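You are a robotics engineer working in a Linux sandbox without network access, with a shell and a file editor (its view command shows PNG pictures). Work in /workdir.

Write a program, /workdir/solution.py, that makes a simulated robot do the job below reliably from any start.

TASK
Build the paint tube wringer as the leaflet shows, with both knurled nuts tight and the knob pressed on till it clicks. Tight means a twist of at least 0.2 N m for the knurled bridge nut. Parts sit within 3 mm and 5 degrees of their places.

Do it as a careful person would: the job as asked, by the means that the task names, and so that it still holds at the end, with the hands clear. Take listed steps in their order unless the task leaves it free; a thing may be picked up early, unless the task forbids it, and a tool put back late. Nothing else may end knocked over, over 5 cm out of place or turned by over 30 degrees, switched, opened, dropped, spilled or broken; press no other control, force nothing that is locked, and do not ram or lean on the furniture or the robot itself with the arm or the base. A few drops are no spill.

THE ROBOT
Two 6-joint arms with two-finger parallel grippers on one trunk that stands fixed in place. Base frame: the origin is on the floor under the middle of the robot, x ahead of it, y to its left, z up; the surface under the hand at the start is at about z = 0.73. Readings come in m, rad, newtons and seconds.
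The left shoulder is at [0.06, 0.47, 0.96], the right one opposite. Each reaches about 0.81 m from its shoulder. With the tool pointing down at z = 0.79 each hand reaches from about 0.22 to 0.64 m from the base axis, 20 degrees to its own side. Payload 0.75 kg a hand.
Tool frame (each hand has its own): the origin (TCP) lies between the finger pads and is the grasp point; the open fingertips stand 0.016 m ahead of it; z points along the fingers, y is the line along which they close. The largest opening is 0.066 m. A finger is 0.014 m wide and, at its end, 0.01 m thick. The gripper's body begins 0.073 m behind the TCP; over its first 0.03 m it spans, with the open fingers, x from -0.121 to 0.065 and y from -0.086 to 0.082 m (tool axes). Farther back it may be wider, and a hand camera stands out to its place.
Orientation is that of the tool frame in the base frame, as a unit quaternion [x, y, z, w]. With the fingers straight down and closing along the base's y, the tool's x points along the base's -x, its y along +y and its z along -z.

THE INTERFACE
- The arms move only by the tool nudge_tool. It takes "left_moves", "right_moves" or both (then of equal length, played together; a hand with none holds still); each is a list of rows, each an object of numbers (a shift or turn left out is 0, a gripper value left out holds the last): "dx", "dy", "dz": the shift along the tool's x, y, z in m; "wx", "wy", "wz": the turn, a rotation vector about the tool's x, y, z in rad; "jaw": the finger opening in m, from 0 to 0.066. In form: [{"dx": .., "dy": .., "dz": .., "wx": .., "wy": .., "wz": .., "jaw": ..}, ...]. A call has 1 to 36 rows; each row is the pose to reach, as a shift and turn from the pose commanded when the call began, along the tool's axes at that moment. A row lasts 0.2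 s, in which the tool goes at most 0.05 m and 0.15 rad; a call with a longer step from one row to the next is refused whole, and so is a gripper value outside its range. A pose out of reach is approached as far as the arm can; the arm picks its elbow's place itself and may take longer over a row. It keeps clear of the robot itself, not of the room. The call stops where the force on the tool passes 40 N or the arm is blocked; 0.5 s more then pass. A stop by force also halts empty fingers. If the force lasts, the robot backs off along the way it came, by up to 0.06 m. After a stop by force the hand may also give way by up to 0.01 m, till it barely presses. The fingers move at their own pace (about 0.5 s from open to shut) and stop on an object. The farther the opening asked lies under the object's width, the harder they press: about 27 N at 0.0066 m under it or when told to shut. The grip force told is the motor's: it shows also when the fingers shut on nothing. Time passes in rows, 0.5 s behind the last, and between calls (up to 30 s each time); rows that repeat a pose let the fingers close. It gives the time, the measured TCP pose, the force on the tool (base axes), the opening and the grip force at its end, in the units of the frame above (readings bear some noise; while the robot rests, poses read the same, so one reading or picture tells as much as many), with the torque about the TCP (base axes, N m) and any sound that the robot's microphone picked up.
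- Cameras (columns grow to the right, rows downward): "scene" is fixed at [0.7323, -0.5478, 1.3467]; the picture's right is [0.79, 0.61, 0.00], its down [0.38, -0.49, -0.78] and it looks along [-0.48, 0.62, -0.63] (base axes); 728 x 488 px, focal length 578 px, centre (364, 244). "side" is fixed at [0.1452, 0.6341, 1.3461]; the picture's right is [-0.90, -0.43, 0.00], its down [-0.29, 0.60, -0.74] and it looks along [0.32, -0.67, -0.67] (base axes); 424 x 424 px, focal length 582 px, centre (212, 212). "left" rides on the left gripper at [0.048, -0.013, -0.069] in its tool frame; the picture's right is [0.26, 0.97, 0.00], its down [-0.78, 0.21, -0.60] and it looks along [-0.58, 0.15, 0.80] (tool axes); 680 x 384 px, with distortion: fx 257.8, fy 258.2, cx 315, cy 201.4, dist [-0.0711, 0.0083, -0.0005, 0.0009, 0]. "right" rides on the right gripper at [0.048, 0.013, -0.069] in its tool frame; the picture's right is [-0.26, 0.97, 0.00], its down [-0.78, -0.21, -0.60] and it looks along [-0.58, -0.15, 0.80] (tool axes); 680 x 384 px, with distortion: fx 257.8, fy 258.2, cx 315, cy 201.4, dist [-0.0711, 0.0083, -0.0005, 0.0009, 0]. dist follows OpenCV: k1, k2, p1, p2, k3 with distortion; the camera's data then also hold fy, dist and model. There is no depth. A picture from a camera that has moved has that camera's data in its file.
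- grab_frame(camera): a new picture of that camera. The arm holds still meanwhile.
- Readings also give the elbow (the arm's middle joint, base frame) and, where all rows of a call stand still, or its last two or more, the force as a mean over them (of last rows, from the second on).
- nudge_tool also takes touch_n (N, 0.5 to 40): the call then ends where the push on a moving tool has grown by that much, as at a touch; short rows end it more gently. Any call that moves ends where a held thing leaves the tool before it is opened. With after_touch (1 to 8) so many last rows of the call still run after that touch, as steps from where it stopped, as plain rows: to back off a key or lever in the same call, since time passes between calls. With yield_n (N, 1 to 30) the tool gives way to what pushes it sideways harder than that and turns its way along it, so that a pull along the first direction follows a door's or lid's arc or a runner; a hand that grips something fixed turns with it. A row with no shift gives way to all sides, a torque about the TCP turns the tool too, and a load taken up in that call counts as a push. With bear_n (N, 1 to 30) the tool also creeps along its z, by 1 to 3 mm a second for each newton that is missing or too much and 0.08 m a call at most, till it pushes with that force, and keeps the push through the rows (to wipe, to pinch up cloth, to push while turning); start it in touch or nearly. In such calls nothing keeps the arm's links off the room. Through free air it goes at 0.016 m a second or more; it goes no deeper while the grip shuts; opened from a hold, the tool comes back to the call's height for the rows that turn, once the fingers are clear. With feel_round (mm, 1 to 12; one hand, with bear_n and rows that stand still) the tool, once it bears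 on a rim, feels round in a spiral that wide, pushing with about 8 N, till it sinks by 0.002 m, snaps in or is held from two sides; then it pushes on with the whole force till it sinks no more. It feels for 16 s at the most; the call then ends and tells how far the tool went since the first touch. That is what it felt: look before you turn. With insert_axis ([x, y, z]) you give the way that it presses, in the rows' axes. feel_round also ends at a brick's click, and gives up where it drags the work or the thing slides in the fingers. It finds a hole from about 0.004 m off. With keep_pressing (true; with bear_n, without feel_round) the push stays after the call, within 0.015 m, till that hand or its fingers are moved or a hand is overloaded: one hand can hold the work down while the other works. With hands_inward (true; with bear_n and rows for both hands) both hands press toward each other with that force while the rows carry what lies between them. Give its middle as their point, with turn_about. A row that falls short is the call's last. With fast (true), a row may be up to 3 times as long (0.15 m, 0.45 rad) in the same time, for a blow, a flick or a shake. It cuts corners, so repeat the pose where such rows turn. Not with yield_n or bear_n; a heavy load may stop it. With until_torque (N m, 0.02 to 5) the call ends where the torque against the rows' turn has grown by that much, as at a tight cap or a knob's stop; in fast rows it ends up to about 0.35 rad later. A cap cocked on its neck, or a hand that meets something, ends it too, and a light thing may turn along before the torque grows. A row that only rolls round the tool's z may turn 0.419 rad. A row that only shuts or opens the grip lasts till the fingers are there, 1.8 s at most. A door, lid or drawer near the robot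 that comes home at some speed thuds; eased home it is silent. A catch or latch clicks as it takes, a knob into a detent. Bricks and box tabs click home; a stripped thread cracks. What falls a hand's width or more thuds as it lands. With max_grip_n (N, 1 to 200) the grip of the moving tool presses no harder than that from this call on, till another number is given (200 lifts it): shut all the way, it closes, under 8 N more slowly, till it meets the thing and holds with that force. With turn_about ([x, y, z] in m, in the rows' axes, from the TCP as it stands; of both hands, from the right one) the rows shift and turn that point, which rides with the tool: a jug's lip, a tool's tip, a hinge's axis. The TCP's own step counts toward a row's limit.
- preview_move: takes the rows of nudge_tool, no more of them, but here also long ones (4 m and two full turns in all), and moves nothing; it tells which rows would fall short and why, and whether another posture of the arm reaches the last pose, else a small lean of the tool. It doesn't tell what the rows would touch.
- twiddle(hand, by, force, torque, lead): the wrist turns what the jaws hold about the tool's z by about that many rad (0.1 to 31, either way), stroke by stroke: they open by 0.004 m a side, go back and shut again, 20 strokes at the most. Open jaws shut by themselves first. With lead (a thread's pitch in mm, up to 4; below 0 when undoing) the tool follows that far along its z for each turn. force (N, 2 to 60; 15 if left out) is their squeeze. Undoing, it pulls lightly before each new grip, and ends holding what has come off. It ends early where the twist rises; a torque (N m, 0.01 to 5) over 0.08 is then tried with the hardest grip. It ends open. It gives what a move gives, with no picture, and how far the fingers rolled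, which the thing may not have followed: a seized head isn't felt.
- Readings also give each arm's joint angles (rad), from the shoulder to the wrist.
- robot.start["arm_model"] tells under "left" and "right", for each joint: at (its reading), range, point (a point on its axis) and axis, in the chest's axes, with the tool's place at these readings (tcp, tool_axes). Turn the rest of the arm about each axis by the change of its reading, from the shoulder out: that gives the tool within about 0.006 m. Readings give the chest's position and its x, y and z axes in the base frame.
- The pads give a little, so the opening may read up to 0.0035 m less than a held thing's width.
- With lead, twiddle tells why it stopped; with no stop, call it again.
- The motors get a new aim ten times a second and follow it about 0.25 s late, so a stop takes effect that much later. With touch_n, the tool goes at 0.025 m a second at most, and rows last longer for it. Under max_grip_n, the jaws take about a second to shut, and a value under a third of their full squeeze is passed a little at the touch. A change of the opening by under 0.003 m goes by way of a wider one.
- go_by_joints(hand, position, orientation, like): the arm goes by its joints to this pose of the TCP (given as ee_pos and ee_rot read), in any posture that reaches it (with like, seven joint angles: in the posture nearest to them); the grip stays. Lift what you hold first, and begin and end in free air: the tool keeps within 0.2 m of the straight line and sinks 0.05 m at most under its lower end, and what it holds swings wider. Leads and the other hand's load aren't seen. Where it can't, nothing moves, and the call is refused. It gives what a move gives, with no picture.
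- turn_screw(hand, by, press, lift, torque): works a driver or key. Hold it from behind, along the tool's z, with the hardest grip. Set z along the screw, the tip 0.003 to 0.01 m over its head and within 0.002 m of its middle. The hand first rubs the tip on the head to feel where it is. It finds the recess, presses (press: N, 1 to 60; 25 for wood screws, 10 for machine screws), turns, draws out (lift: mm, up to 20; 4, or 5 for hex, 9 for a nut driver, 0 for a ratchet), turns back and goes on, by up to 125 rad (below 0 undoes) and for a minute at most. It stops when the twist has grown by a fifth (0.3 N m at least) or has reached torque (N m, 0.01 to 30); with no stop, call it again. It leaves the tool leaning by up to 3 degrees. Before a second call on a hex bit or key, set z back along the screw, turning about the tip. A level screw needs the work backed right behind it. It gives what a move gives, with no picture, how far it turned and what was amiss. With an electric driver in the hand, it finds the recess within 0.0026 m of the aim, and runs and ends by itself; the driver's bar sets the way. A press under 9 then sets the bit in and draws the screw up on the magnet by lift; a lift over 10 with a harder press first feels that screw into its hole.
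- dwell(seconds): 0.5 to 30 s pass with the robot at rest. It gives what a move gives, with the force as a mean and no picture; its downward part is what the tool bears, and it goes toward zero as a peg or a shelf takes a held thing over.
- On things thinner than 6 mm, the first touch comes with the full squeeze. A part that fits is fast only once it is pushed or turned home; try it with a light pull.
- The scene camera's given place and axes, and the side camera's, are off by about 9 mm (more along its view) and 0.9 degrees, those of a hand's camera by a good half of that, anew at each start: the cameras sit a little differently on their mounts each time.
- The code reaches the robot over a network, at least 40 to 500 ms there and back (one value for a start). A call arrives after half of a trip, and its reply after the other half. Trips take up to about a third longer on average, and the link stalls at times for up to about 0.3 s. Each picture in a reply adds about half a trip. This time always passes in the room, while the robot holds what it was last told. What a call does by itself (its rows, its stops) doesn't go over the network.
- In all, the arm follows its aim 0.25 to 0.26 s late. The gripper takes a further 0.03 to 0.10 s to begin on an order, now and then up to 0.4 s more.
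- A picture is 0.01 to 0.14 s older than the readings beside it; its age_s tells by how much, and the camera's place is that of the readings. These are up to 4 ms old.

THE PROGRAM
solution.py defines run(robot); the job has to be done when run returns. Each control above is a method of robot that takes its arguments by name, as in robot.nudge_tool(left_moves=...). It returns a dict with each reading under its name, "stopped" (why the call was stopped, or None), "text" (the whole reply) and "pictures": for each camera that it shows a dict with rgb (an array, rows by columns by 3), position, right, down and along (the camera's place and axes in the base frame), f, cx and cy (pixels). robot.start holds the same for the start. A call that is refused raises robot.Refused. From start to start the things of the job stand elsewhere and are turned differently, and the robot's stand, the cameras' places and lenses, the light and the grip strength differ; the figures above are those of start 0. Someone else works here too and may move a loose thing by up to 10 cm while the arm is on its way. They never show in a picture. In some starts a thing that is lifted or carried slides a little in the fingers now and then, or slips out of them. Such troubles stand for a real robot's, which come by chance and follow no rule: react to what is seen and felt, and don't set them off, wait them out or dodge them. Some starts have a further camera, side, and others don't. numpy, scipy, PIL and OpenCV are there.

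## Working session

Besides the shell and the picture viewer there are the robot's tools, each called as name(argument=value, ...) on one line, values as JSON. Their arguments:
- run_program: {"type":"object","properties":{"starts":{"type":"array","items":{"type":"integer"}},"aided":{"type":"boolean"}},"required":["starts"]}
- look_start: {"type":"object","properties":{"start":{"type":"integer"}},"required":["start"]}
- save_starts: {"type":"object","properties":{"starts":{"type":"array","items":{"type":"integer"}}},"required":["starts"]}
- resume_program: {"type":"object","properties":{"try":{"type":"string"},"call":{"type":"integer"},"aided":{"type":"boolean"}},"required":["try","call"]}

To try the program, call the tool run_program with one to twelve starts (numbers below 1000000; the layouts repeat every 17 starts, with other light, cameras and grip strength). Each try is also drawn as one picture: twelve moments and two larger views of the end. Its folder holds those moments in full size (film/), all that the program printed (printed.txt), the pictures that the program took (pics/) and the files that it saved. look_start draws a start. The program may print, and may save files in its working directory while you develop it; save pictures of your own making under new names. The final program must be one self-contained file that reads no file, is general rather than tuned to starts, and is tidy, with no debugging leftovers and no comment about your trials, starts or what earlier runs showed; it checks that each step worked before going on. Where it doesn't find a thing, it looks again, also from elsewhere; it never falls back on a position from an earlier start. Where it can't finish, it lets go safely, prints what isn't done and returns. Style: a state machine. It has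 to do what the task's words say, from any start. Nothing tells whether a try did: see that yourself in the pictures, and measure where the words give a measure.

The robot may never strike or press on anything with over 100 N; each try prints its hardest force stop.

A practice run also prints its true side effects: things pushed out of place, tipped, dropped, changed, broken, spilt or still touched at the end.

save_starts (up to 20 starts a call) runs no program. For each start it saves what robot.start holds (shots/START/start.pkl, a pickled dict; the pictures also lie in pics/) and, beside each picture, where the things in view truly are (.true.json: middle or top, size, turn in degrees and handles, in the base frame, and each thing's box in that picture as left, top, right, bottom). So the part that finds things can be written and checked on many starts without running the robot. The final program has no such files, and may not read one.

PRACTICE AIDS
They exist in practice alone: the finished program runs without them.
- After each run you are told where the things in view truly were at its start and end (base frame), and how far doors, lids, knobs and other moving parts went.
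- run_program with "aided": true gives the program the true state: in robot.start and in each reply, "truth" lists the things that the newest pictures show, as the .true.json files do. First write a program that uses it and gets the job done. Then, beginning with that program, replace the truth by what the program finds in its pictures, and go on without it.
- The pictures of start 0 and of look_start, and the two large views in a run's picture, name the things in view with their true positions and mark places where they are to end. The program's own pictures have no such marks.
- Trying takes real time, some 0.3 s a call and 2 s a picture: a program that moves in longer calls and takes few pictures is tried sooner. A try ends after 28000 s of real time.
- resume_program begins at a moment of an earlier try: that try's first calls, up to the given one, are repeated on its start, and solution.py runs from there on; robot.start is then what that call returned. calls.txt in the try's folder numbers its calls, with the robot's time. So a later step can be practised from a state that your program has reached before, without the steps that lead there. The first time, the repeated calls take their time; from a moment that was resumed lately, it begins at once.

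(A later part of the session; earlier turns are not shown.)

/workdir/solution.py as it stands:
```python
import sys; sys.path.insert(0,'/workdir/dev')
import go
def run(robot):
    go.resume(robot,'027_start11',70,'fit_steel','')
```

```bash
cd /workdir; ls; wc -l src/*; cat build.sh; cat dev/rs.sh; tail -40 runs/030_start11/log.txt
```

```text
build.sh
dev
pics
runs
shots
solution.py
src
start0
v
  109 src/10_geometry.py
  280 src/20_camera.py
  142 src/25_shapes.py
   45 src/27_parts.py
  293 src/30_arm.py
  114 src/35_kinds.py
  106 src/40_search.py
  200 src/50_planning.py
  254 src/60_bench.py
  250 src/70_job.py
 1793 total
#!/bin/bash
# dev/main.py = src with LOG lines; dev/final.py = the same without them
cd /workdir; cat src/[0-9]*.py > dev/main.py; grep -v '^\s*LOG(' dev/main.py > dev/final.py
cat >> dev/main.py <<'X'

def LOG(*a): pass
X
python3 -m py_compile dev/main.py dev/final.py
#!/bin/bash
# rs.sh RUN N STATE [UNTIL] -> solution.py resumes there;  no args -> whole run
if [ $# = 0 ]; then c="go.whole(robot)"; else c="go.resume(robot,'$1',$2,'$3','$4')"; fi
printf "import sys; sys.path.insert(0,'/workdir/dev')\nimport go\ndef run(robot):\n    $c\n" > /workdir/solution.py
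163 slide 7 [0.151 -0.941 8.89] [-2.6 0.6 0.9]
164 slide 5 [0.301 -0.921 8.78] [-4.3 2.6 3.5]
164   wiggle
166 slide 4 [0.46 -0.887 3.91] [-1.1 -1 -1.7]
166   settle [-0.463 0.885 -1.39e-14] 1.06
167 slide 0.5 [0.559 -0.888 3.81] [-0.6 -0.7 2.2]
167   wiggle
169 slide -0.5 [0.535 -0.754 0.329] [-2.7 0.9 1]
169   settle [-0.537 0.753 -1.04e-14] 0.94
170 slide -4 [0.634 -0.855 0.229] [-4.7 4.5 4.2]
171 load brass roller [-0.2 -0.0 1.2|0.2 -4.6 -0.1] 0.486 0.0212
171 frame [0.2 0.1 -0.2|-0.0 -0.0 -0.2] 0.621
171 threaded [1.01 -0.11 -0.846] 4.69
175 frame [-0.1 -0.2 -0.1|0.0 -0.0 0.2] 0.653
175 measure brass roller [0.0 1.1 -0.3|-1.1 -0.6 -0.4] 0.615
175 == state 175 fit_bridge t=314.4
175 plan 2.8 right <11.0,-149.6,28.2 y112 t36> <26.7,-4.4,95.3 y-90 t30>
180 measure bridge [-0.5 -0.3 -0.3|-0.0 0.3 -0.5] 0.671
183   settle [1.01 0.182 0.417] 1.04
184   settle [-1.77 0.109 -0.687] 1.78
185   settle [-0.511 -0.465 0.488] 0.703
185 at grip bridge [0.5 0.4 -0.5|0.1 -0.1 0.0] [-2.6 -3.2 0.8]
188 load bridge [-0.7 -0.1 -1.0|0.3 -0.2 0.3] 0.792 0.0451
189 !! heard: thud stopped in row 13 (right hand): the held thing left the tool; the commanded pose is now the measured one
189 Traceback (most recent call last):
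  File "/workdir/dev/go.py", line 6, in drive
    state=state(); H.save(robot,job,state and state.__name__)
  File "/workdir/dev/main.py", line 1592, in fit_bridge
    self.lower_in(self.bridge, BRIDGE_SEAT, (STUD_TOP - CHEEK_TOP) * MM)
    ~~~~~~~~~~~~~^^^^^^^^^^^^^^^^^^^^^^^^^^^^^^^^^^^^^^^^^^^^^^^^^^^^^^^
  File "/workdir/dev/main.py", line 1712, in lower_in
    self.thread(part, seat, EZ, entry)
    ~~~~~~~~~~~^^^^^^^^^^^^^^^^^^^^^^^
  File "/workdir/dev/main.py", line 1683, in thread
    self.bench.travel(arm, arm.pulled_in(self.tool_for(part, seat, way_in * (entry + 0.024))))
    ~~~~~~~~~~~~~~~~~^^^^^^^^^^^^^^^^^^^^^^^^^^^^^^^^^^^^^^^^^^^^^^^^^^^^^^^^^^^^^^^^^^^^^^^^^
  File "/workdir/dev/main.py", line 1367, in travel
    raise Trouble(f"the {arm.side} arm was stopped on its way")
main.Trouble: the right arm was stopped on its way
```

```bash
cd /workdir; cat src/10_geometry* src/30_arm*
```

```text
"""Builds the paint tube wringer: rollers, bridge, two nuts, knob.

All places are kept in the work mat's frame: the origin is the middle of the mat's top face, x points away
from the robot, y to its left, z up. The mat's printed grid tells where a hand camera truly is; from that
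each arm is calibrated, and the parts are measured by fitting their shapes to the edges in the pictures.
"""
from functools import cached_property

import cv2
import numpy as np
from scipy.optimize import least_squares
from scipy.spatial import ConvexHull
from scipy.spatial.transform import Rotation

# ---------------------------------------------------------------------------------------------- geometry

EX, EY, EZ = np.eye(3)
MM = 0.001
DOWN = np.diag([-1.0, 1.0, -1.0])


class Trouble(Exception):
    """A step did not work."""


def pose(rot=None, pos=None):
    out = np.eye(4)
    if rot is not None:
        out[:3, :3] = rot
    if pos is not None:
        out[:3, 3] = pos
    return out


def turn(vector):
    return cv2.Rodrigues(np.asarray(vector, float))[0]


def turn_of(rot):
    return Rotation.from_matrix(rot).as_rotvec()


def rot_y(angle):
    c, s = np.cos(angle), np.sin(angle)
    return np.array([[c, 0, s], [0, 1, 0], [-s, 0, c]])


def rot_z(angle):
    c, s = np.cos(angle), np.sin(angle)
    return np.array([[c, -s, 0], [s, c, 0], [0, 0, 1]])


def inverse(a):
    return pose(a[:3, :3].T, -a[:3, :3].T @ a[:3, 3])


def carry(a, points):
    return np.asarray(points, float) @ a[:3, :3].T + a[:3, 3]


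def shifted(a, shift):
    return pose(a[:3, :3], a[:3, 3] + shift)


def stepped(a, step):
    """The pose shifted by step[:3] and turned about its own origin by step[3:], both in the outer axes."""
    return pose(turn(step[3:]) @ a[:3, :3], a[:3, 3] + step[:3])


def gap(a, b):
    """The step that takes pose b to pose a."""
    return np.r_[a[:3, 3] - b[:3, 3], turn_of(a[:3, :3] @ b[:3, :3].T)]


def norm(v, axis=-1):
    return np.linalg.norm(v, axis=axis)


def unit(v):
    v = np.asarray(v, float)
    return v / (norm(v)[..., None] + 1e-12)


def sideways(vectors, axis):
    return vectors - (vectors @ axis)[..., None] * axis


def angle_between(a, b):
    return np.arccos(np.clip(unit(a) @ unit(b), -1, 1))


def swing(a, b):
    """The least rotation that takes direction a to direction b."""
    return turn(unit(np.cross(a, b)) * angle_between(a, b))


def nearest_rotation(matrix):
    u, _, vt = np.linalg.svd(matrix)
    return u @ vt


def yaw_of(a):
    return np.arctan2(a[1, 0], a[0, 0])


def wrap(angle):
    return (angle + np.pi) % (2 * np.pi) - np.pi


# ---------------------------------------------------------------------------------------------- arms

UPPER_ARM, ELBOW_OFFSET, FOREARM, HAND = 0.3059, 0.1959, 0.300, 0.1998
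REACH = 0.592
OPEN = 0.066
MOST_TRIM = np.array([0, 0, 0, 0.04, 0.025, 0.05])
ROW_KEYS = ("dx", "dy", "dz", "wx", "wy", "wz")


def forward(shoulder, q):
    """Tool pose for the angles of waist, shoulder, elbow, forearm roll, wrist bend and wrist roll."""
    waist = rot_z(q[0])
    forearm = waist @ rot_y(q[1] + q[2])
    tool = forearm @ rot_z(q[3]) @ rot_y(q[4]) @ rot_z(q[5])
    upper = waist @ rot_y(q[1] + ELBOW_OFFSET)[:, 2]
    return pose(tool, shoulder + upper * UPPER_ARM + forearm[:, 2] * FOREARM + tool[:, 2] * HAND)


def backward(shoulder, tool):
    """The joint angles for a tool pose, with the elbow up."""
    wrist = tool[:3, 3] - tool[:3, 2] * HAND - shoulder
    span = np.clip(norm(wrist), 0.05, UPPER_ARM + FOREARM - 1e-6)
    waist, slope = np.arctan2(wrist[1], wrist[0]), np.arctan2(np.hypot(wrist[0], wrist[1]), wrist[2])
    upper = slope - np.arccos((UPPER_ARM ** 2 + span ** 2 - FOREARM ** 2) / (2 * UPPER_ARM * span)) - ELBOW_OFFSET
    fore = slope + np.arccos((FOREARM ** 2 + span ** 2 - UPPER_ARM ** 2) / (2 * FOREARM * span))
    rest = (rot_z(waist) @ rot_y(fore)).T @ tool[:3, :3]
    return np.array([waist, upper, fore - upper, np.arctan2(rest[1, 2], rest[0, 2]),
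                     np.arccos(np.clip(rest[2, 2], -1, 1)), np.arctan2(rest[2, 1], -rest[2, 0])])


class Calibration:
    """Turns an arm's read joint angles into its true pose: joint zeros, the arm's foot, the camera's mount."""

    SPREAD = np.r_[0.02, 0.01, 0.01, 0.05, 0.04, 0.06, 0.03, 0.03, 0.005, 0.005, 0.005, 0.03, [0.006] * 3, [0.007] * 3]

    def __init__(self, shoulder, base, mount):
        self.shoulder, self.base_guess, self.mount_guess = shoulder, base, mount
        self.sightings = []
        self._set(np.zeros(18))

    def _set(self, values):
        self.values, self.zeros = values, values[:6]
        self.base = stepped(self.base_guess, values[6:12])
        self.mount = stepped(self.mount_guess, values[12:])

    def tool(self, q):
        return self.base @ forward(self.shoulder, q + self.zeros)

    def joints(self, tool):
        return backward(self.shoulder, inverse(self.base) @ tool) - self.zeros

    def add(self, q, view):
        lever = np.eye(6)
        lever[:3, 3:] = np.cross(np.eye(3), view.place[:3, 2] * 0.085).T
        spread = lever @ np.linalg.inv(view.information) @ lever.T + np.diag(np.r_[[0.25 * MM] * 3, [0.0008] * 3] ** 2)
        self.sightings.append((q, view.place, np.linalg.cholesky(np.linalg.inv(spread)).T @ lever))

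        def errors(values):
            self._set(values)
            misses = [weight @ gap(place, self.tool(q) @ self.mount) for q, place, weight in self.sightings]
            return np.concatenate(misses + [values / self.SPREAD])

        self._set(least_squares(errors, self.values, x_scale=self.SPREAD, loss="soft_l1", f_scale=3, max_nfev=8).x)


class Friction:
    """How far each joint trails its command: a sag, and a dead band against the way it moves."""

    def __init__(self):
        self.state = np.c_[[0, -18, -9, 0, 0, 0], [5.5, 14, 5.5, 2.5, 3, 3.5]] * 1e-3
        self.spread = np.array([np.diag([5e-3, 2.5e-3]) ** 2] * 6)

    def lag(self, ways):
        return self.state[:, 0] + ways * self.state[:, 1]

    def unsettle(self, amount):
        self.spread += np.diag([amount, amount / 3]) ** 2

    def learn(self, ways, lags, noise):
        for j in np.nonzero(np.abs(ways) > 0.9)[0]:
            row = np.array([1, ways[j]])
            gain = self.spread[j] @ row / (row @ self.spread[j] @ row + noise ** 2)
            self.state[j] += gain * np.clip(lags[j] - row @ self.state[j], -0.012, 0.012)
            self.spread[j] -= np.outer(gain, row @ self.spread[j])
        self.state[:, 1] = np.clip(self.state[:, 1], 0.001, 0.03)


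class Arm:
    """One arm with its camera. Poses given to it and taken from it are true ones, in the mat's frame."""

    def __init__(self, robot, side, mat):
        start = robot.start
        self.robot, self.side = robot, side
        self.outward = 1 if side == "left" else -1
        self.shoulder = np.array(start["chest position"]) + start["arm_model"][side]["point"][1]
        self.sounds = []
        self.note(start)
        self.command = self.read
        self.model = Calibration(self.shoulder, inverse(mat), inverse(self.read) @ View(start["pictures"][side]).read)
        self.friction = Friction()
        self.ways, self.trim = np.zeros((2, 6))
        self.aim = self.q
        self.touch_up = np.eye(4)
        self.mat_colours = []

    def note(self, reply):
        self.read = pose(Rotation.from_quat(reply[self.side + "_ee_rot"]).as_matrix(), reply[self.side + "_ee_pos"])
        self.q = backward(self.shoulder, self.read)
        self.opening = reply[self.side + "_gripper_width"]
        self.force = np.array(reply.get(self.side + "_mean force", reply[self.side + "_contact_force"]))
        self.torque = np.array(reply[self.side + "_ft_torque"])
        self.sounds += [line for line in reply.get("text", "").splitlines() if line.startswith("heard")]
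        self.reply = reply
        return reply

    @property
    def tool(self):
        return self.touch_up @ self.model.tool(self.q)

    @property
    def root(self):
        return carry(self.model.base, self.shoulder)

    def joints(self, tool):
        return self.model.joints(inverse(self.touch_up) @ tool)

    def stretch(self, tool):
        return norm(tool[:3, 3] - tool[:3, 2] * HAND - self.root)

    def reaches(self, tool, limit=REACH):
        if not 0.25 < self.stretch(tool) < limit:
            return False
        q = self.joints(tool)
        return q[1] < 1.195 and abs(q[3]) < 2.0 and 0.3 < q[4] < 2.1 and abs(q[5]) < 2.95

    def pulled_in(self, tool):
        """The pose, moved toward the shoulder as far as it is out of reach."""
        while self.stretch(tool) > REACH + 0.008:
            tool = shifted(tool, unit(self.root - tool[:3, 3] + tool[:3, 2] * HAND) * MM)
        return tool

    def way_through(self, goals):
        """The tool's poses on the way, and whether the wrist stays clear of its straight position."""
        route = np.array(self.route(self.q, goals, 0.012))
        smooth = route[:, 4].min() > min(0.25, self.q[4] - 0.02) and np.abs(route[:, 3]).max() < 2.3
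        return [self.touch_up @ self.model.tool(q) for q in route], smooth

    def look(self, learn=False):
        """A picture from the hand camera, with the camera's true place."""
        view = View(self.robot.grab_frame(camera=self.side)["pictures"][self.side])
        self.read = view.read @ inverse(self.model.mount_guess)
        self.q = backward(self.shoulder, self.read)
        view.fingers = finger_mask(view, self.model.mount, self.opening)
        guess = self.model.tool(self.q) @ self.model.mount
        fit = GridFit(view)
        if len(self.model.sightings) < 6 or not fit.run(guess, blind=False):
            fit.run(guess, blind=True)
            if len(self.model.sightings) >= 6 and norm(gap(view.place, guess)[:3]) > 8 * MM:
                view.place, view.located = guess, False
        if view.located and learn:
            self.model.add(self.q, view)
        elif view.located:
            self.touch_up = view.place @ inverse(guess)
        else:
            view.place = self.touch_up @ guess
        view.tool = view.place @ inverse(self.model.mount)
        if learn or not self.mat_colours:
            green = view.green()
            self.mat_colours.append(np.median(view.soft[green], 0) if green.any() else [70, 90, 80])
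        view.mat_colour = np.median(self.mat_colours, 0)
        return view

    def _route(self, start, goal, speed):
        """Joint angles along a straight line of the tool; the wrist roll goes the way its range allows."""
        a, b = forward(self.shoulder, start), forward(self.shoulder, goal)
        tip = turn_of(swing(a[:3, 2], b[:3, 2]))
        spin = abs(goal[5] - start[5]) + abs(goal[0] - start[0]) + abs(goal[3] - start[3]) + norm(tip)
        count = max(norm(b[:3, 3] - a[:3, 3]) / speed, spin / min(0.12, speed * 8))
        shares = np.arange(1, int(count) + 2) / (int(count) + 1)
        if count > 4:
            shares = np.r_[shares[0] / 3, shares[:-1], 1 - shares[0] / 3, 1 - shares[0] / 9, 1]
        route = []
        for share in shares:
            q = backward(self.shoulder, pose(turn(tip * share) @ a[:3, :3], a[:3, 3] + share * (b - a)[:3, 3]))
            q[5] = start[5] + share * (goal[5] - start[5])
            route.append(q)
        return route

    def route(self, start, goals, speed):
        route = [start]
        for goal in goals:
            route += self._route(route[-1], self.joints(goal), speed)
        return route

    def _send(self, commands):
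        """Plays commanded poses, split where a step or a call would be too long. True if all were played."""
        poses, last = [], self.command
        for command in commands:
            step = gap(command, last)
            parts = int(max(norm(step[:3]) / 0.048, norm(step[3:]) / 0.145)) + 1
            poses += [stepped(last, step * (k + 1) / parts) for k in range(parts)]
            last = command
        while poses:
            batch, poses = poses[:36], poses[36:]
            local = [inverse(self.command) @ p for p in batch]
            rows = [dict(zip(ROW_KEYS, np.r_[p[:3, 3], turn_of(p[:3, :3])].tolist())) for p in local]
            reply = self.note(self.robot.nudge_tool(**{self.side + "_moves": rows}))
            if reply["stopped"] or "short by" in reply["text"]:
                self.command, self.aim = self.read, self.q
                return False
            self.command = batch[-1]
        return True

    def follow(self, route, wait=1):
        """Plays joint angles, each joint led by its friction. The first row is where the arm is meant to be now."""
        commands, held = [], route[0].copy()
        for q in route[1:]:
            moving = np.abs(q - held) > 0.0006
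            self.ways = np.where(moving, np.sign(q - held), self.ways)
            held = np.where(moving, q, held)
            commands.append(forward(self.shoulder, q + self.trim + self.friction.lag(self.ways)))
        self.aim = route[-1]
        self.friction.unsettle(0.0008 + 0.006 * min(np.abs(route[-1] - route[0])[:5].max(), 0.6))
        return self._send(commands + commands[-1:] * wait)

    def move(self, *goals, speed=0.03, free=True, wait=1):
        """Goes straight from goal to goal. Not free: the tool may touch something, so nothing is learnt from its lag."""
        route = self.route(self.q if free else self.aim, goals, speed)
        self.trim = self.trim * (not free)
        done = self.follow(route, wait)
        if done and free:
            lags = backward(self.shoulder, self.command) - self.q
            self.friction.learn(self.ways, lags, 0.0015 + 0.12 * min(speed, np.abs(route[-1] - route[0]).max() / 3))
        return done

    def swing_round(self, tools, first, last, wait=1):
        """Carries the tool through some of these closely spaced poses; joints that hardly take part rest in the middle of their play."""
        route = np.array([self.joints(tool) for tool in tools])
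        still = np.ptp(route, axis=0) < 0.005
        route[:, still], self.ways[still] = route[:, still].mean(0), 0
        return self.follow(route[first:last + 1], wait)

    def bend(self, points, misses, axis):
        """Shifts points that ride with the tool across an axis by the wrist alone, whose joints stick least."""
        now = carry(self.model.tool(self.q), points)
        slopes = np.array([(carry(self.model.tool(self.q + 1e-4 * e), points) - now) / 1e-4 for e in np.eye(6)[3:]])
        slopes = sideways(slopes, axis).reshape(3, -1)
        step = np.r_[0, 0, 0, np.linalg.solve(slopes @ slopes.T + 1e-4 * np.eye(3), slopes @ misses.ravel())]
        trim = np.clip(self.trim + step, -MOST_TRIM, MOST_TRIM)
        command = forward(self.shoulder, backward(self.shoulder, self.command) + trim - self.trim)
        self.trim = trim
        return self._send([command] * 2)

    def wiggle(self, radius):
        """Circles the fingers twice by the wrist, to free a part that rests on an edge."""
        middle, commands = backward(self.shoulder, self.command), []
        for angle, share in zip(np.arange(20) * np.pi / 4, np.interp(np.arange(20), (-1, 4, 14, 18), (0, 1, 1, 0))):
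            roll, bend = share * radius / HAND * np.array([np.sin(angle) / np.sin(self.q[4]), np.cos(angle)])
            commands.append(forward(self.shoulder, middle + [0, 0, 0, roll, bend, -roll * np.cos(self.q[4])]))
        return self._send(commands)

    def settle(self, goal, points, axis, within, along=np.inf, tries=6):
        """Corrects the pose till points that ride with the tool are where the goal puts them, across and along an axis."""
        for left in range(tries, -1, -1):
            misses = carry(goal, points) - carry(self.tool, points)
            level, aside = abs(misses.mean(0) @ axis) < along, norm(sideways(misses, axis)).max()
            LOG("  settle", misses.mean(0) * 1e3, aside * 1e3)
            if level and aside < within:
                return True
            if left and level and (aside < 3 * MM or along == np.inf):
                self.bend(points, sideways(misses, axis), axis)
            elif left:
                self.move(goal, speed=0.008)
        return False

    def relax(self):
        """Takes away what push the arm has on the thing that it holds or touches."""
        self.ways, self.trim = np.zeros((2, 6))
        self.follow([self.q] * 2)

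    def set_jaws(self, opening):
        self.note(self.robot.nudge_tool(**{self.side + "_moves": [{"jaw": float(opening)}] * 3}))

    def reset_command(self, goal=None):
        """Goes by the joints to a pose in free air, so that the commanded pose is known exactly again."""
        self.aim = self.q if goal is None else self.joints(goal)
        self.command = forward(self.shoulder, self.aim + self.friction.lag(0))
        self.ways, self.trim = np.zeros((2, 6))
        self.note(self.robot.go_by_joints(hand=self.side, position=self.command[:3, 3].tolist(),
                                          orientation=Rotation.from_matrix(self.command[:3, :3]).as_quat().tolist(),
                                          like=self.reply[self.side + "_joint angles"]))
```

```bash
cd /workdir; cat src/27_parts* src/35_kinds* src/40_search*
```

```text
# ---------------------------------------------------------------------------------------------- the kit

SLOT_X, STUD_X, STUD_Y, STUD_TOP, CHEEK_TOP = 20.0, 37.0, 40.0, 93.3, 74.0
BRIDGE_THICK = 9.0
SHAFT_END = 67.6
ALONG_SHAFT = turn([np.pi / 2, 0, 0])


def frame_shape():
    bodies = [block((-55, 59.6), (-57.8, 57.8), (5, 15)), block((-49.3, -20.6), (-25.3, 25.3), (15, 19.5)),
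              prism([(-9.7, 15), (52, 15), (46, CHEEK_TOP), (2, CHEEK_TOP)], (46, 49.7))]
    for side in (-1, 1):
        faces = (34.2 * side, 46 * side)
        bodies += [prism([(-9.7, 15), (15.7, 15), (15.7, 69), (13.8, CHEEK_TOP), (2, CHEEK_TOP)], faces),
                   prism([(52, 15), (24.3, 15), (24.3, 69), (26.2, CHEEK_TOP), (46, CHEEK_TOP)], faces),
                   block((14, 26), faces, (15, 33.7)),
                   rod((2.7, CHEEK_TOP), (2.7, STUD_TOP - 1), (1.8, STUD_TOP), sides=12, at=(STUD_X, STUD_Y * side))]
    return Shape(bodies, step=3)


def roller_shape(long_end):
    return Shape([rod((10.8, -32.5), (10.8, 32.5)), rod((3, -44.3), (3.8, -43.3), (3.8, long_end - 1), (3, long_end), sides=12)])


FRAME = frame_shape()
STEEL, BRASS = roller_shape(SHAFT_END), roller_shape(44.3)
BRIDGE = Shape([block((-23, 23), (-51.9, 51.9), (0, BRIDGE_THICK))] + [block((-10, -4), (y - 4, y + 4), (-8, 0)) for y in (-40, 40)],
               [(ring(3.2, z, 12, (10, y)), way * EZ) for y in (-STUD_Y, STUD_Y) for z, way in ((BRIDGE_THICK, 1), (0, -1))])
NUT = Shape([rod((13.85, 4), (13.85, 13.2), (13.15, 14), sides=32), rod((6.5, 0), (6.5, 4), sides=16)],
            [(ring(3.2, 14, 12), EZ), (ring(3.2, 0, 12), -EZ)])
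KNOB = Shape([rod((18.8, 8), (18.8, 19.8), (16, 23), sides=36), rod((9.5, 0), (9.5, 8), sides=20)], [(ring(4, 0, 10), -EZ)])


FIXTURES = Shape([block((x - 15, x + 15), (y - 5, y + 5), (0, 19)) for x in (-60, 40) for y in (134, 216)]
                 + [block((46, 88), (y - 5, y + 5), (0, 9)) for y in (-145, -195)] + [rod((4, 0), (4, 12), sides=8, at=(-105, -165))], step=20)
ROBOT_SLAB = Shape([block((-300, 179), (-700, 700), (770, 836))], step=500)


def spread_about(place, deviations, origin):
    """The covariance at an origin, in the outer axes, of deviations along and about the axes of a place."""
    lever = np.kron(np.eye(2), place[:3, :3])
    lever[:3, 3:] = np.cross(place[:3, :3].T, origin - place[:3, 3]).T
    return lever @ np.diag(np.asarray(deviations) ** 2) @ lever.T


# ---------------------------------------------------------------------------------------------- grips

class Grip:
    """A way to hold a part: the tool's pose in the part's frame. A rough one only serves to shift the part."""

    def __init__(self, tool, width, opening, cost, rough=False):
        self.tool, self.width, self.opening, self.cost, self.rough = tool, width, opening, cost, rough
        self.shut = self


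def grip_from_above(lying, point, floor, width, opening, lean, skew=0, cost=0.0, rough=False, pad=3.5):
    """For a part with the attitude lying: the jaws close along y, the line of their pads passes through the point,
    and their ends come down to floor below it (mm). The tool leans about y and is skewed about x (degrees)."""
    rot = turn([np.radians(skew), 0, 0]) @ DOWN @ rot_y(np.radians(lean))
    lowest = (np.concatenate([finger(opening * MM, side)[:2].reshape(-1, 3) for side in (-1, 1)]) @ rot[2]).min()
    depth = (floor * MM + lowest - pad * MM * rot[2, 0]) / rot[2, 2]
    tool = pose(lying.T @ rot, np.array(point) * MM - lying.T @ rot @ [pad * MM, 0, depth])
    grip = Grip(tool, width * MM, opening * MM, cost + (lean / 25) ** 2 + abs(skew) / 8, rough or skew != 0)
    tilt = pose(lying.T @ turn([-np.radians(skew), 0, 0]) @ lying, np.array(point) * MM) @ pose(None, -np.array(point) * MM)
    grip.shut = Grip(tilt @ tool, grip.width, grip.opening, grip.cost)
    return grip


class Kind:
    """A sort of part: its shape and look, how it may be held, how it is symmetric, how it may lie, and the points that guide it in."""

    def __init__(self, shape, tint, grips, turns, rests, guides=((0, 0, 0),), twin=None):
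        self.shape, self.tint, self.grips, self.rests = shape, tint, grips, rests
        self.guides = np.array(guides) * MM
        self.fine_grips = [grip for grip in grips if not grip.rough]
        self.twin = None if twin is None else pose(twin)
        self.turns = [pose(rot) for rot in turns]
        body = shape.bodies[0]
        self.centre = (body.min(0) + body.max(0)) / 2
        self.inside = self.centre + 0.6 * (np.linspace(body, self.centre, 3, endpoint=False).reshape(-1, 3) - self.centre)

    def squared(self, place):
        """The same pose of a round part, with its x level."""
        if len(self.turns) == 1:
            return place
        axis = place[:3, 2]
        x = unit(np.cross(EZ, axis) if abs(axis[2]) < 0.995 else np.cross(EY, axis))
        return pose(np.c_[x, np.cross(axis, x), axis], place[:3, 3])

    def uprights(self, place):
        """The part's own directions that point up when it lies on a level floor."""
        if self.shape in (STEEL, BRASS):
            return [unit(place[2, :3] * [1, 1, 0])]
        return [BRIDGE_REST[2]] if self.shape is BRIDGE else [EZ, -EZ]

    def between_jaws(self, held):
        """How a part with this pose in the tool's frame comes to sit when the jaws shut on it."""
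        axis = held[:3, 0 if self.shape is BRIDGE else 2]
        rot = swing(axis, axis * ([0, 1, 0] if self.shape is BRIDGE else [1, 0, 1])) @ held[:3, :3]
        return pose(rot, carry(held, self.centre) * [1, 0, 1] - rot @ self.centre)

    def next_rests(self, place):
        """The attitudes to lay the part down in. One that lies on its face is turned over by way of its rim."""
        if self.shape is BRIDGE:
            return [rot @ (BRIDGE_REST if place[2, 2] > -0.3 else rot_y(np.pi / 2)) for rot in about_z(45)]
        if self.shape in (STEEL, BRASS):
            return [rot @ ALONG_SHAFT for rot in about_z(90)]
        return [np.eye(3)] if place[2, 2] > -0.3 else [rot @ rot_y(np.pi / 2) for rot in about_z(45)]

    def lying(self, rot, spot, floor=0.0):
        """The pose with this attitude, its centre over the spot and its lowest point on the floor."""
        height = 0.0 if self.shape is FRAME else -(self.shape.corners @ rot[2]).min()
        return pose(rot, [*(spot[:2] - (rot @ self.centre)[:2]), floor + height])


def about_z(step):
    return [rot_z(angle) for angle in np.radians(np.arange(0, 360, step))]


def round_rests():
    tipped = [rot @ rot_y(angle) for angle in (0.75, 1.7) for rot in about_z(45)]
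    return [np.eye(3), rot_y(np.pi)] + tipped


def roller_grips():
    return [grip_from_above(rot_z(flip) @ ALONG_SHAFT, (0, 0, along), depth + 0.08 * abs(lean), 21.4, 35, lean,
                            cost=abs(along) / 12 + (8.5 - depth) / 3)
            for flip in (-np.pi / 2, np.pi / 2) for lean in range(-30, 31, 10) for along in (0, -12, 12) for depth in (8.5, 5.5)]


def bridge_grips():
    return [grip_from_above(rot_z(flip), (0, along, 6), 2.8 + abs(skew) * 0.35, 46, 55, lean, skew, abs(along) / 12, abs(along) > 15)
            for skew in (0, -14, 14) for flip in (-np.pi / 2, np.pi / 2) for lean in (0, -8, 8, -15, 15, -22, 22, -30, 30, -37, 37, -45, 45)
            for along in (0, -15, 15, -30, 30, -42, 42)]


def round_grips(middle, floor, rough_floors, width, weight):
    """Across the rim of a nut or knob, whose middle is this far from the hub's end: lying on its hub, on its face, or on its rim."""
    grips = [grip_from_above(np.eye(3), (0, 0, middle), floor, width, width + 13, lean, pad=3.5 if lean else 1) for lean in range(-50, 51, 5)]
    for lying, depth in zip((np.eye(3), rot_y(np.pi), rot_y(np.pi / 2), rot_y(-np.pi / 2)), (*rough_floors, 7, 7)):
        grips += [grip_from_above(lying, (0, 0, middle), depth, width, width + 8, lean, skew, 1.0, rough=True)
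                  for lean in range(-55, 56, 5) for skew in (0, -8, 8, -16, 16) if abs(lean) + 2 * abs(skew) <= 55]
    for grip in grips:
        grip.cost *= weight
    return grips


BRIDGE_REST = rot_y(0.283)
JOURNALS, BRIDGE_HOLES = ((0, 0, -40), (0, 0, 40)), ((10, -STUD_Y, 0), (10, STUD_Y, 0))
ROLLER_RESTS = [rot @ ALONG_SHAFT for rot in about_z(22.5)]
STEEL_KIND = Kind(STEEL, "grey", roller_grips(), about_z(10), ROLLER_RESTS, JOURNALS, rot_y(np.pi))
BRASS_KIND = Kind(BRASS, "gold", roller_grips(), about_z(10) + [rot_y(np.pi) @ rot for rot in about_z(10)], ROLLER_RESTS[:8], JOURNALS)
BRIDGE_KIND = Kind(BRIDGE, "black", bridge_grips(), [np.eye(3)],
                   [rot @ rot_y(tip) for rot in about_z(15) for tip in (0, 0.283, 0.55)], BRIDGE_HOLES, rot_z(np.pi))
NUT_KIND = Kind(NUT, "gold", round_grips(8, 6, (5, 4.5), 26.4, 1), about_z(15), round_rests())
KNOB_KIND = Kind(KNOB, "cream", round_grips(14, 8, (4, 6), 37.6, 0.5), about_z(15), round_rests())
FRAME_KIND = Kind(FRAME, "red", [], [np.eye(3)], about_z(15))


# ---------------------------------------------------------------------------------------------- finding parts

FLAT = np.array([4 * MM, 4 * MM, 1e-6, 1e-6, 1e-6, 0.05])
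LOOSE = np.array([6 * MM, 6 * MM, 5 * MM, 0.25, 0.25, 0.25])
SEARCH_CELL = 0.003
SEARCH_AREA = np.stack(np.meshgrid(np.arange(-0.2, 0.19, SEARCH_CELL), np.arange(-0.43, 0.4, SEARCH_CELL), [0.008], indexing="ij"), -1)[:, :, 0]


def floor_at(points):
    return np.where((np.abs(np.asarray(points)[..., :2]) < MAT_HALF).all(-1), 0.0, TABLE)


def in_sight(view, points, others):
    seen = view.shows(points)
    for shape, place in others:
        seen[seen] = ~shape.hides(place, view.place[:3, 3], points[seen])
    return seen


def cover(kind, place, views, others):
    """The share of the part's place that has the part's colour."""
    points = carry(place, kind.inside)
    seen = [view.tinted(kind.tint, points)[in_sight(view, points, others)] for view in views]
    seen = np.concatenate(seen)
    return seen.mean() if len(seen) > 3 else 0.0


def best_views(views, spot, others, count):
    """The views that show this spot best."""
    points = spot + np.r_[ring(0.015, 0.0, 8), [[0, 0, 0.005]]]
    worth = np.array([in_sight(view, points, others).mean() ** 2 / norm(view.place[:3, 3] - spot) for view in views])
    return [views[i] for i in np.argsort(-worth)[:count] if worth[i] > 0]


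def colour_map(tint, views, others):
    """Over the table: the share of the views that see this colour there."""
    points = SEARCH_AREA.reshape(-1, 3)
    votes, looks = np.zeros((2, len(points)), np.float32)
    for view in views:
        seen = unit(view.place[:3, 3] - points)[:, 2] > 0.4
        seen[seen] = in_sight(view, points[seen], others)
        votes[seen] += view.tinted(tint, points[seen])
        looks += seen
    return ((votes + 0.1) / (looks + 0.3)).reshape(SEARCH_AREA.shape[:2])


def guesses(kind, views, others, count):
    """For each patch of the part's colour and about its size, the ways the part might lie there."""
    share, matches = colour_map(kind.tint, views, others), []
    half = int(kind.shape.radius / SEARCH_CELL) + 5
    for rot in kind.rests:
        outline = ((kind.shape.bodies[0] - kind.centre) @ rot.T)[:, 1::-1] / SEARCH_CELL + half
        inside = cv2.fillConvexPoly(np.zeros((2 * half + 1,) * 2, np.float32), cv2.convexHull(outline.round().astype(np.int32)), 1)
        around = grow(inside, 9) - inside
        matches.append(cv2.filter2D(share, -1, inside / inside.sum() - around / around.sum()))
    matches = np.array(matches)
    best = matches.max(0)
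    peaks = np.argwhere((best >= cv2.dilate(best, np.ones((11, 11)))) & (best > 0.1))
    for i, j in sorted(peaks, key=lambda peak: -best[tuple(peak)])[:count]:
        near = np.s_[max(i - 3, 0):i + 4, max(j - 3, 0):j + 4]
        spots = [(match[near].max(), SEARCH_AREA[near].reshape(-1, 3)[match[near].argmax()]) for match in matches]
        yield [kind.lying(rot, spot, floor_at(spot)) for rot, (match, spot) in zip(kind.rests, spots) if match > 0.65 * best[i, j]]


def rate(kind, guess, views, others, spread, spans):
    """The fitted pose, and from 0 to 1 how well edges and colour agree with it."""
    place, score = fit(kind.shape, guess, views, spread, others, spans)
    corners = carry(place, kind.shape.corners)
    sunk = max(0.0, (floor_at(corners) - corners[:, 2]).max() - 2 * MM)
    return place, score * np.sqrt(cover(kind, place, views, others)) - 30 * sunk


def identify(kind, starts, views, others):
    """The pose that best explains the pictures, from these first guesses. A plain way of lying is preferred."""
    views = best_views(views, carry(starts[0], kind.centre), others, 7)
    spread = FLAT * 2 if kind is FRAME_KIND else LOOSE

    def top(found):
        return sorted(found, key=lambda item: -item[1])

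    tries = top(rate(kind, start, views[:3], others, spread, (12, 8, 5)) for start in starts)
    place, score = top(rate(kind, place, views, others, spread, (8, 5, 3)) for place, _ in tries[:4])[0]
    if kind.twin is not None:
        place, score = top(rate(kind, place @ flip, views, others, spread, (4, 3)) for flip in (np.eye(4), kind.twin))[0]
    spot = carry(place, kind.centre)
    for upright in kind.uprights(place):
        if angle_between(place[:3, :3] @ upright, EZ) < 0.25:
            rest = kind.lying(swing(place[:3, :3] @ upright, EZ) @ place[:3, :3], spot, floor_at(spot))
            rest, rest_score = rate(kind, rest, views, others, FLAT, (4, 3))
            if rest_score > 0.88 * score:
                return kind.squared(rest), max(score, rest_score)
    return kind.squared(place), score


def search(kind, views, others, count):
    """Up to count poses of parts of this kind with their scores, the surest first."""
    found = []
    for starts in guesses(kind, views, others, count + 3):
        place, score = identify(kind, starts, views, others)
        if score > 0.25 and all(norm(place[:3, 3] - other[:3, 3]) > 0.015 for other, _ in found):
            found.append((place, score))
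        if sum(score > 0.5 for _, score in found) >= count:
            break
    return sorted(found, key=lambda item: -item[1])[:count]
```

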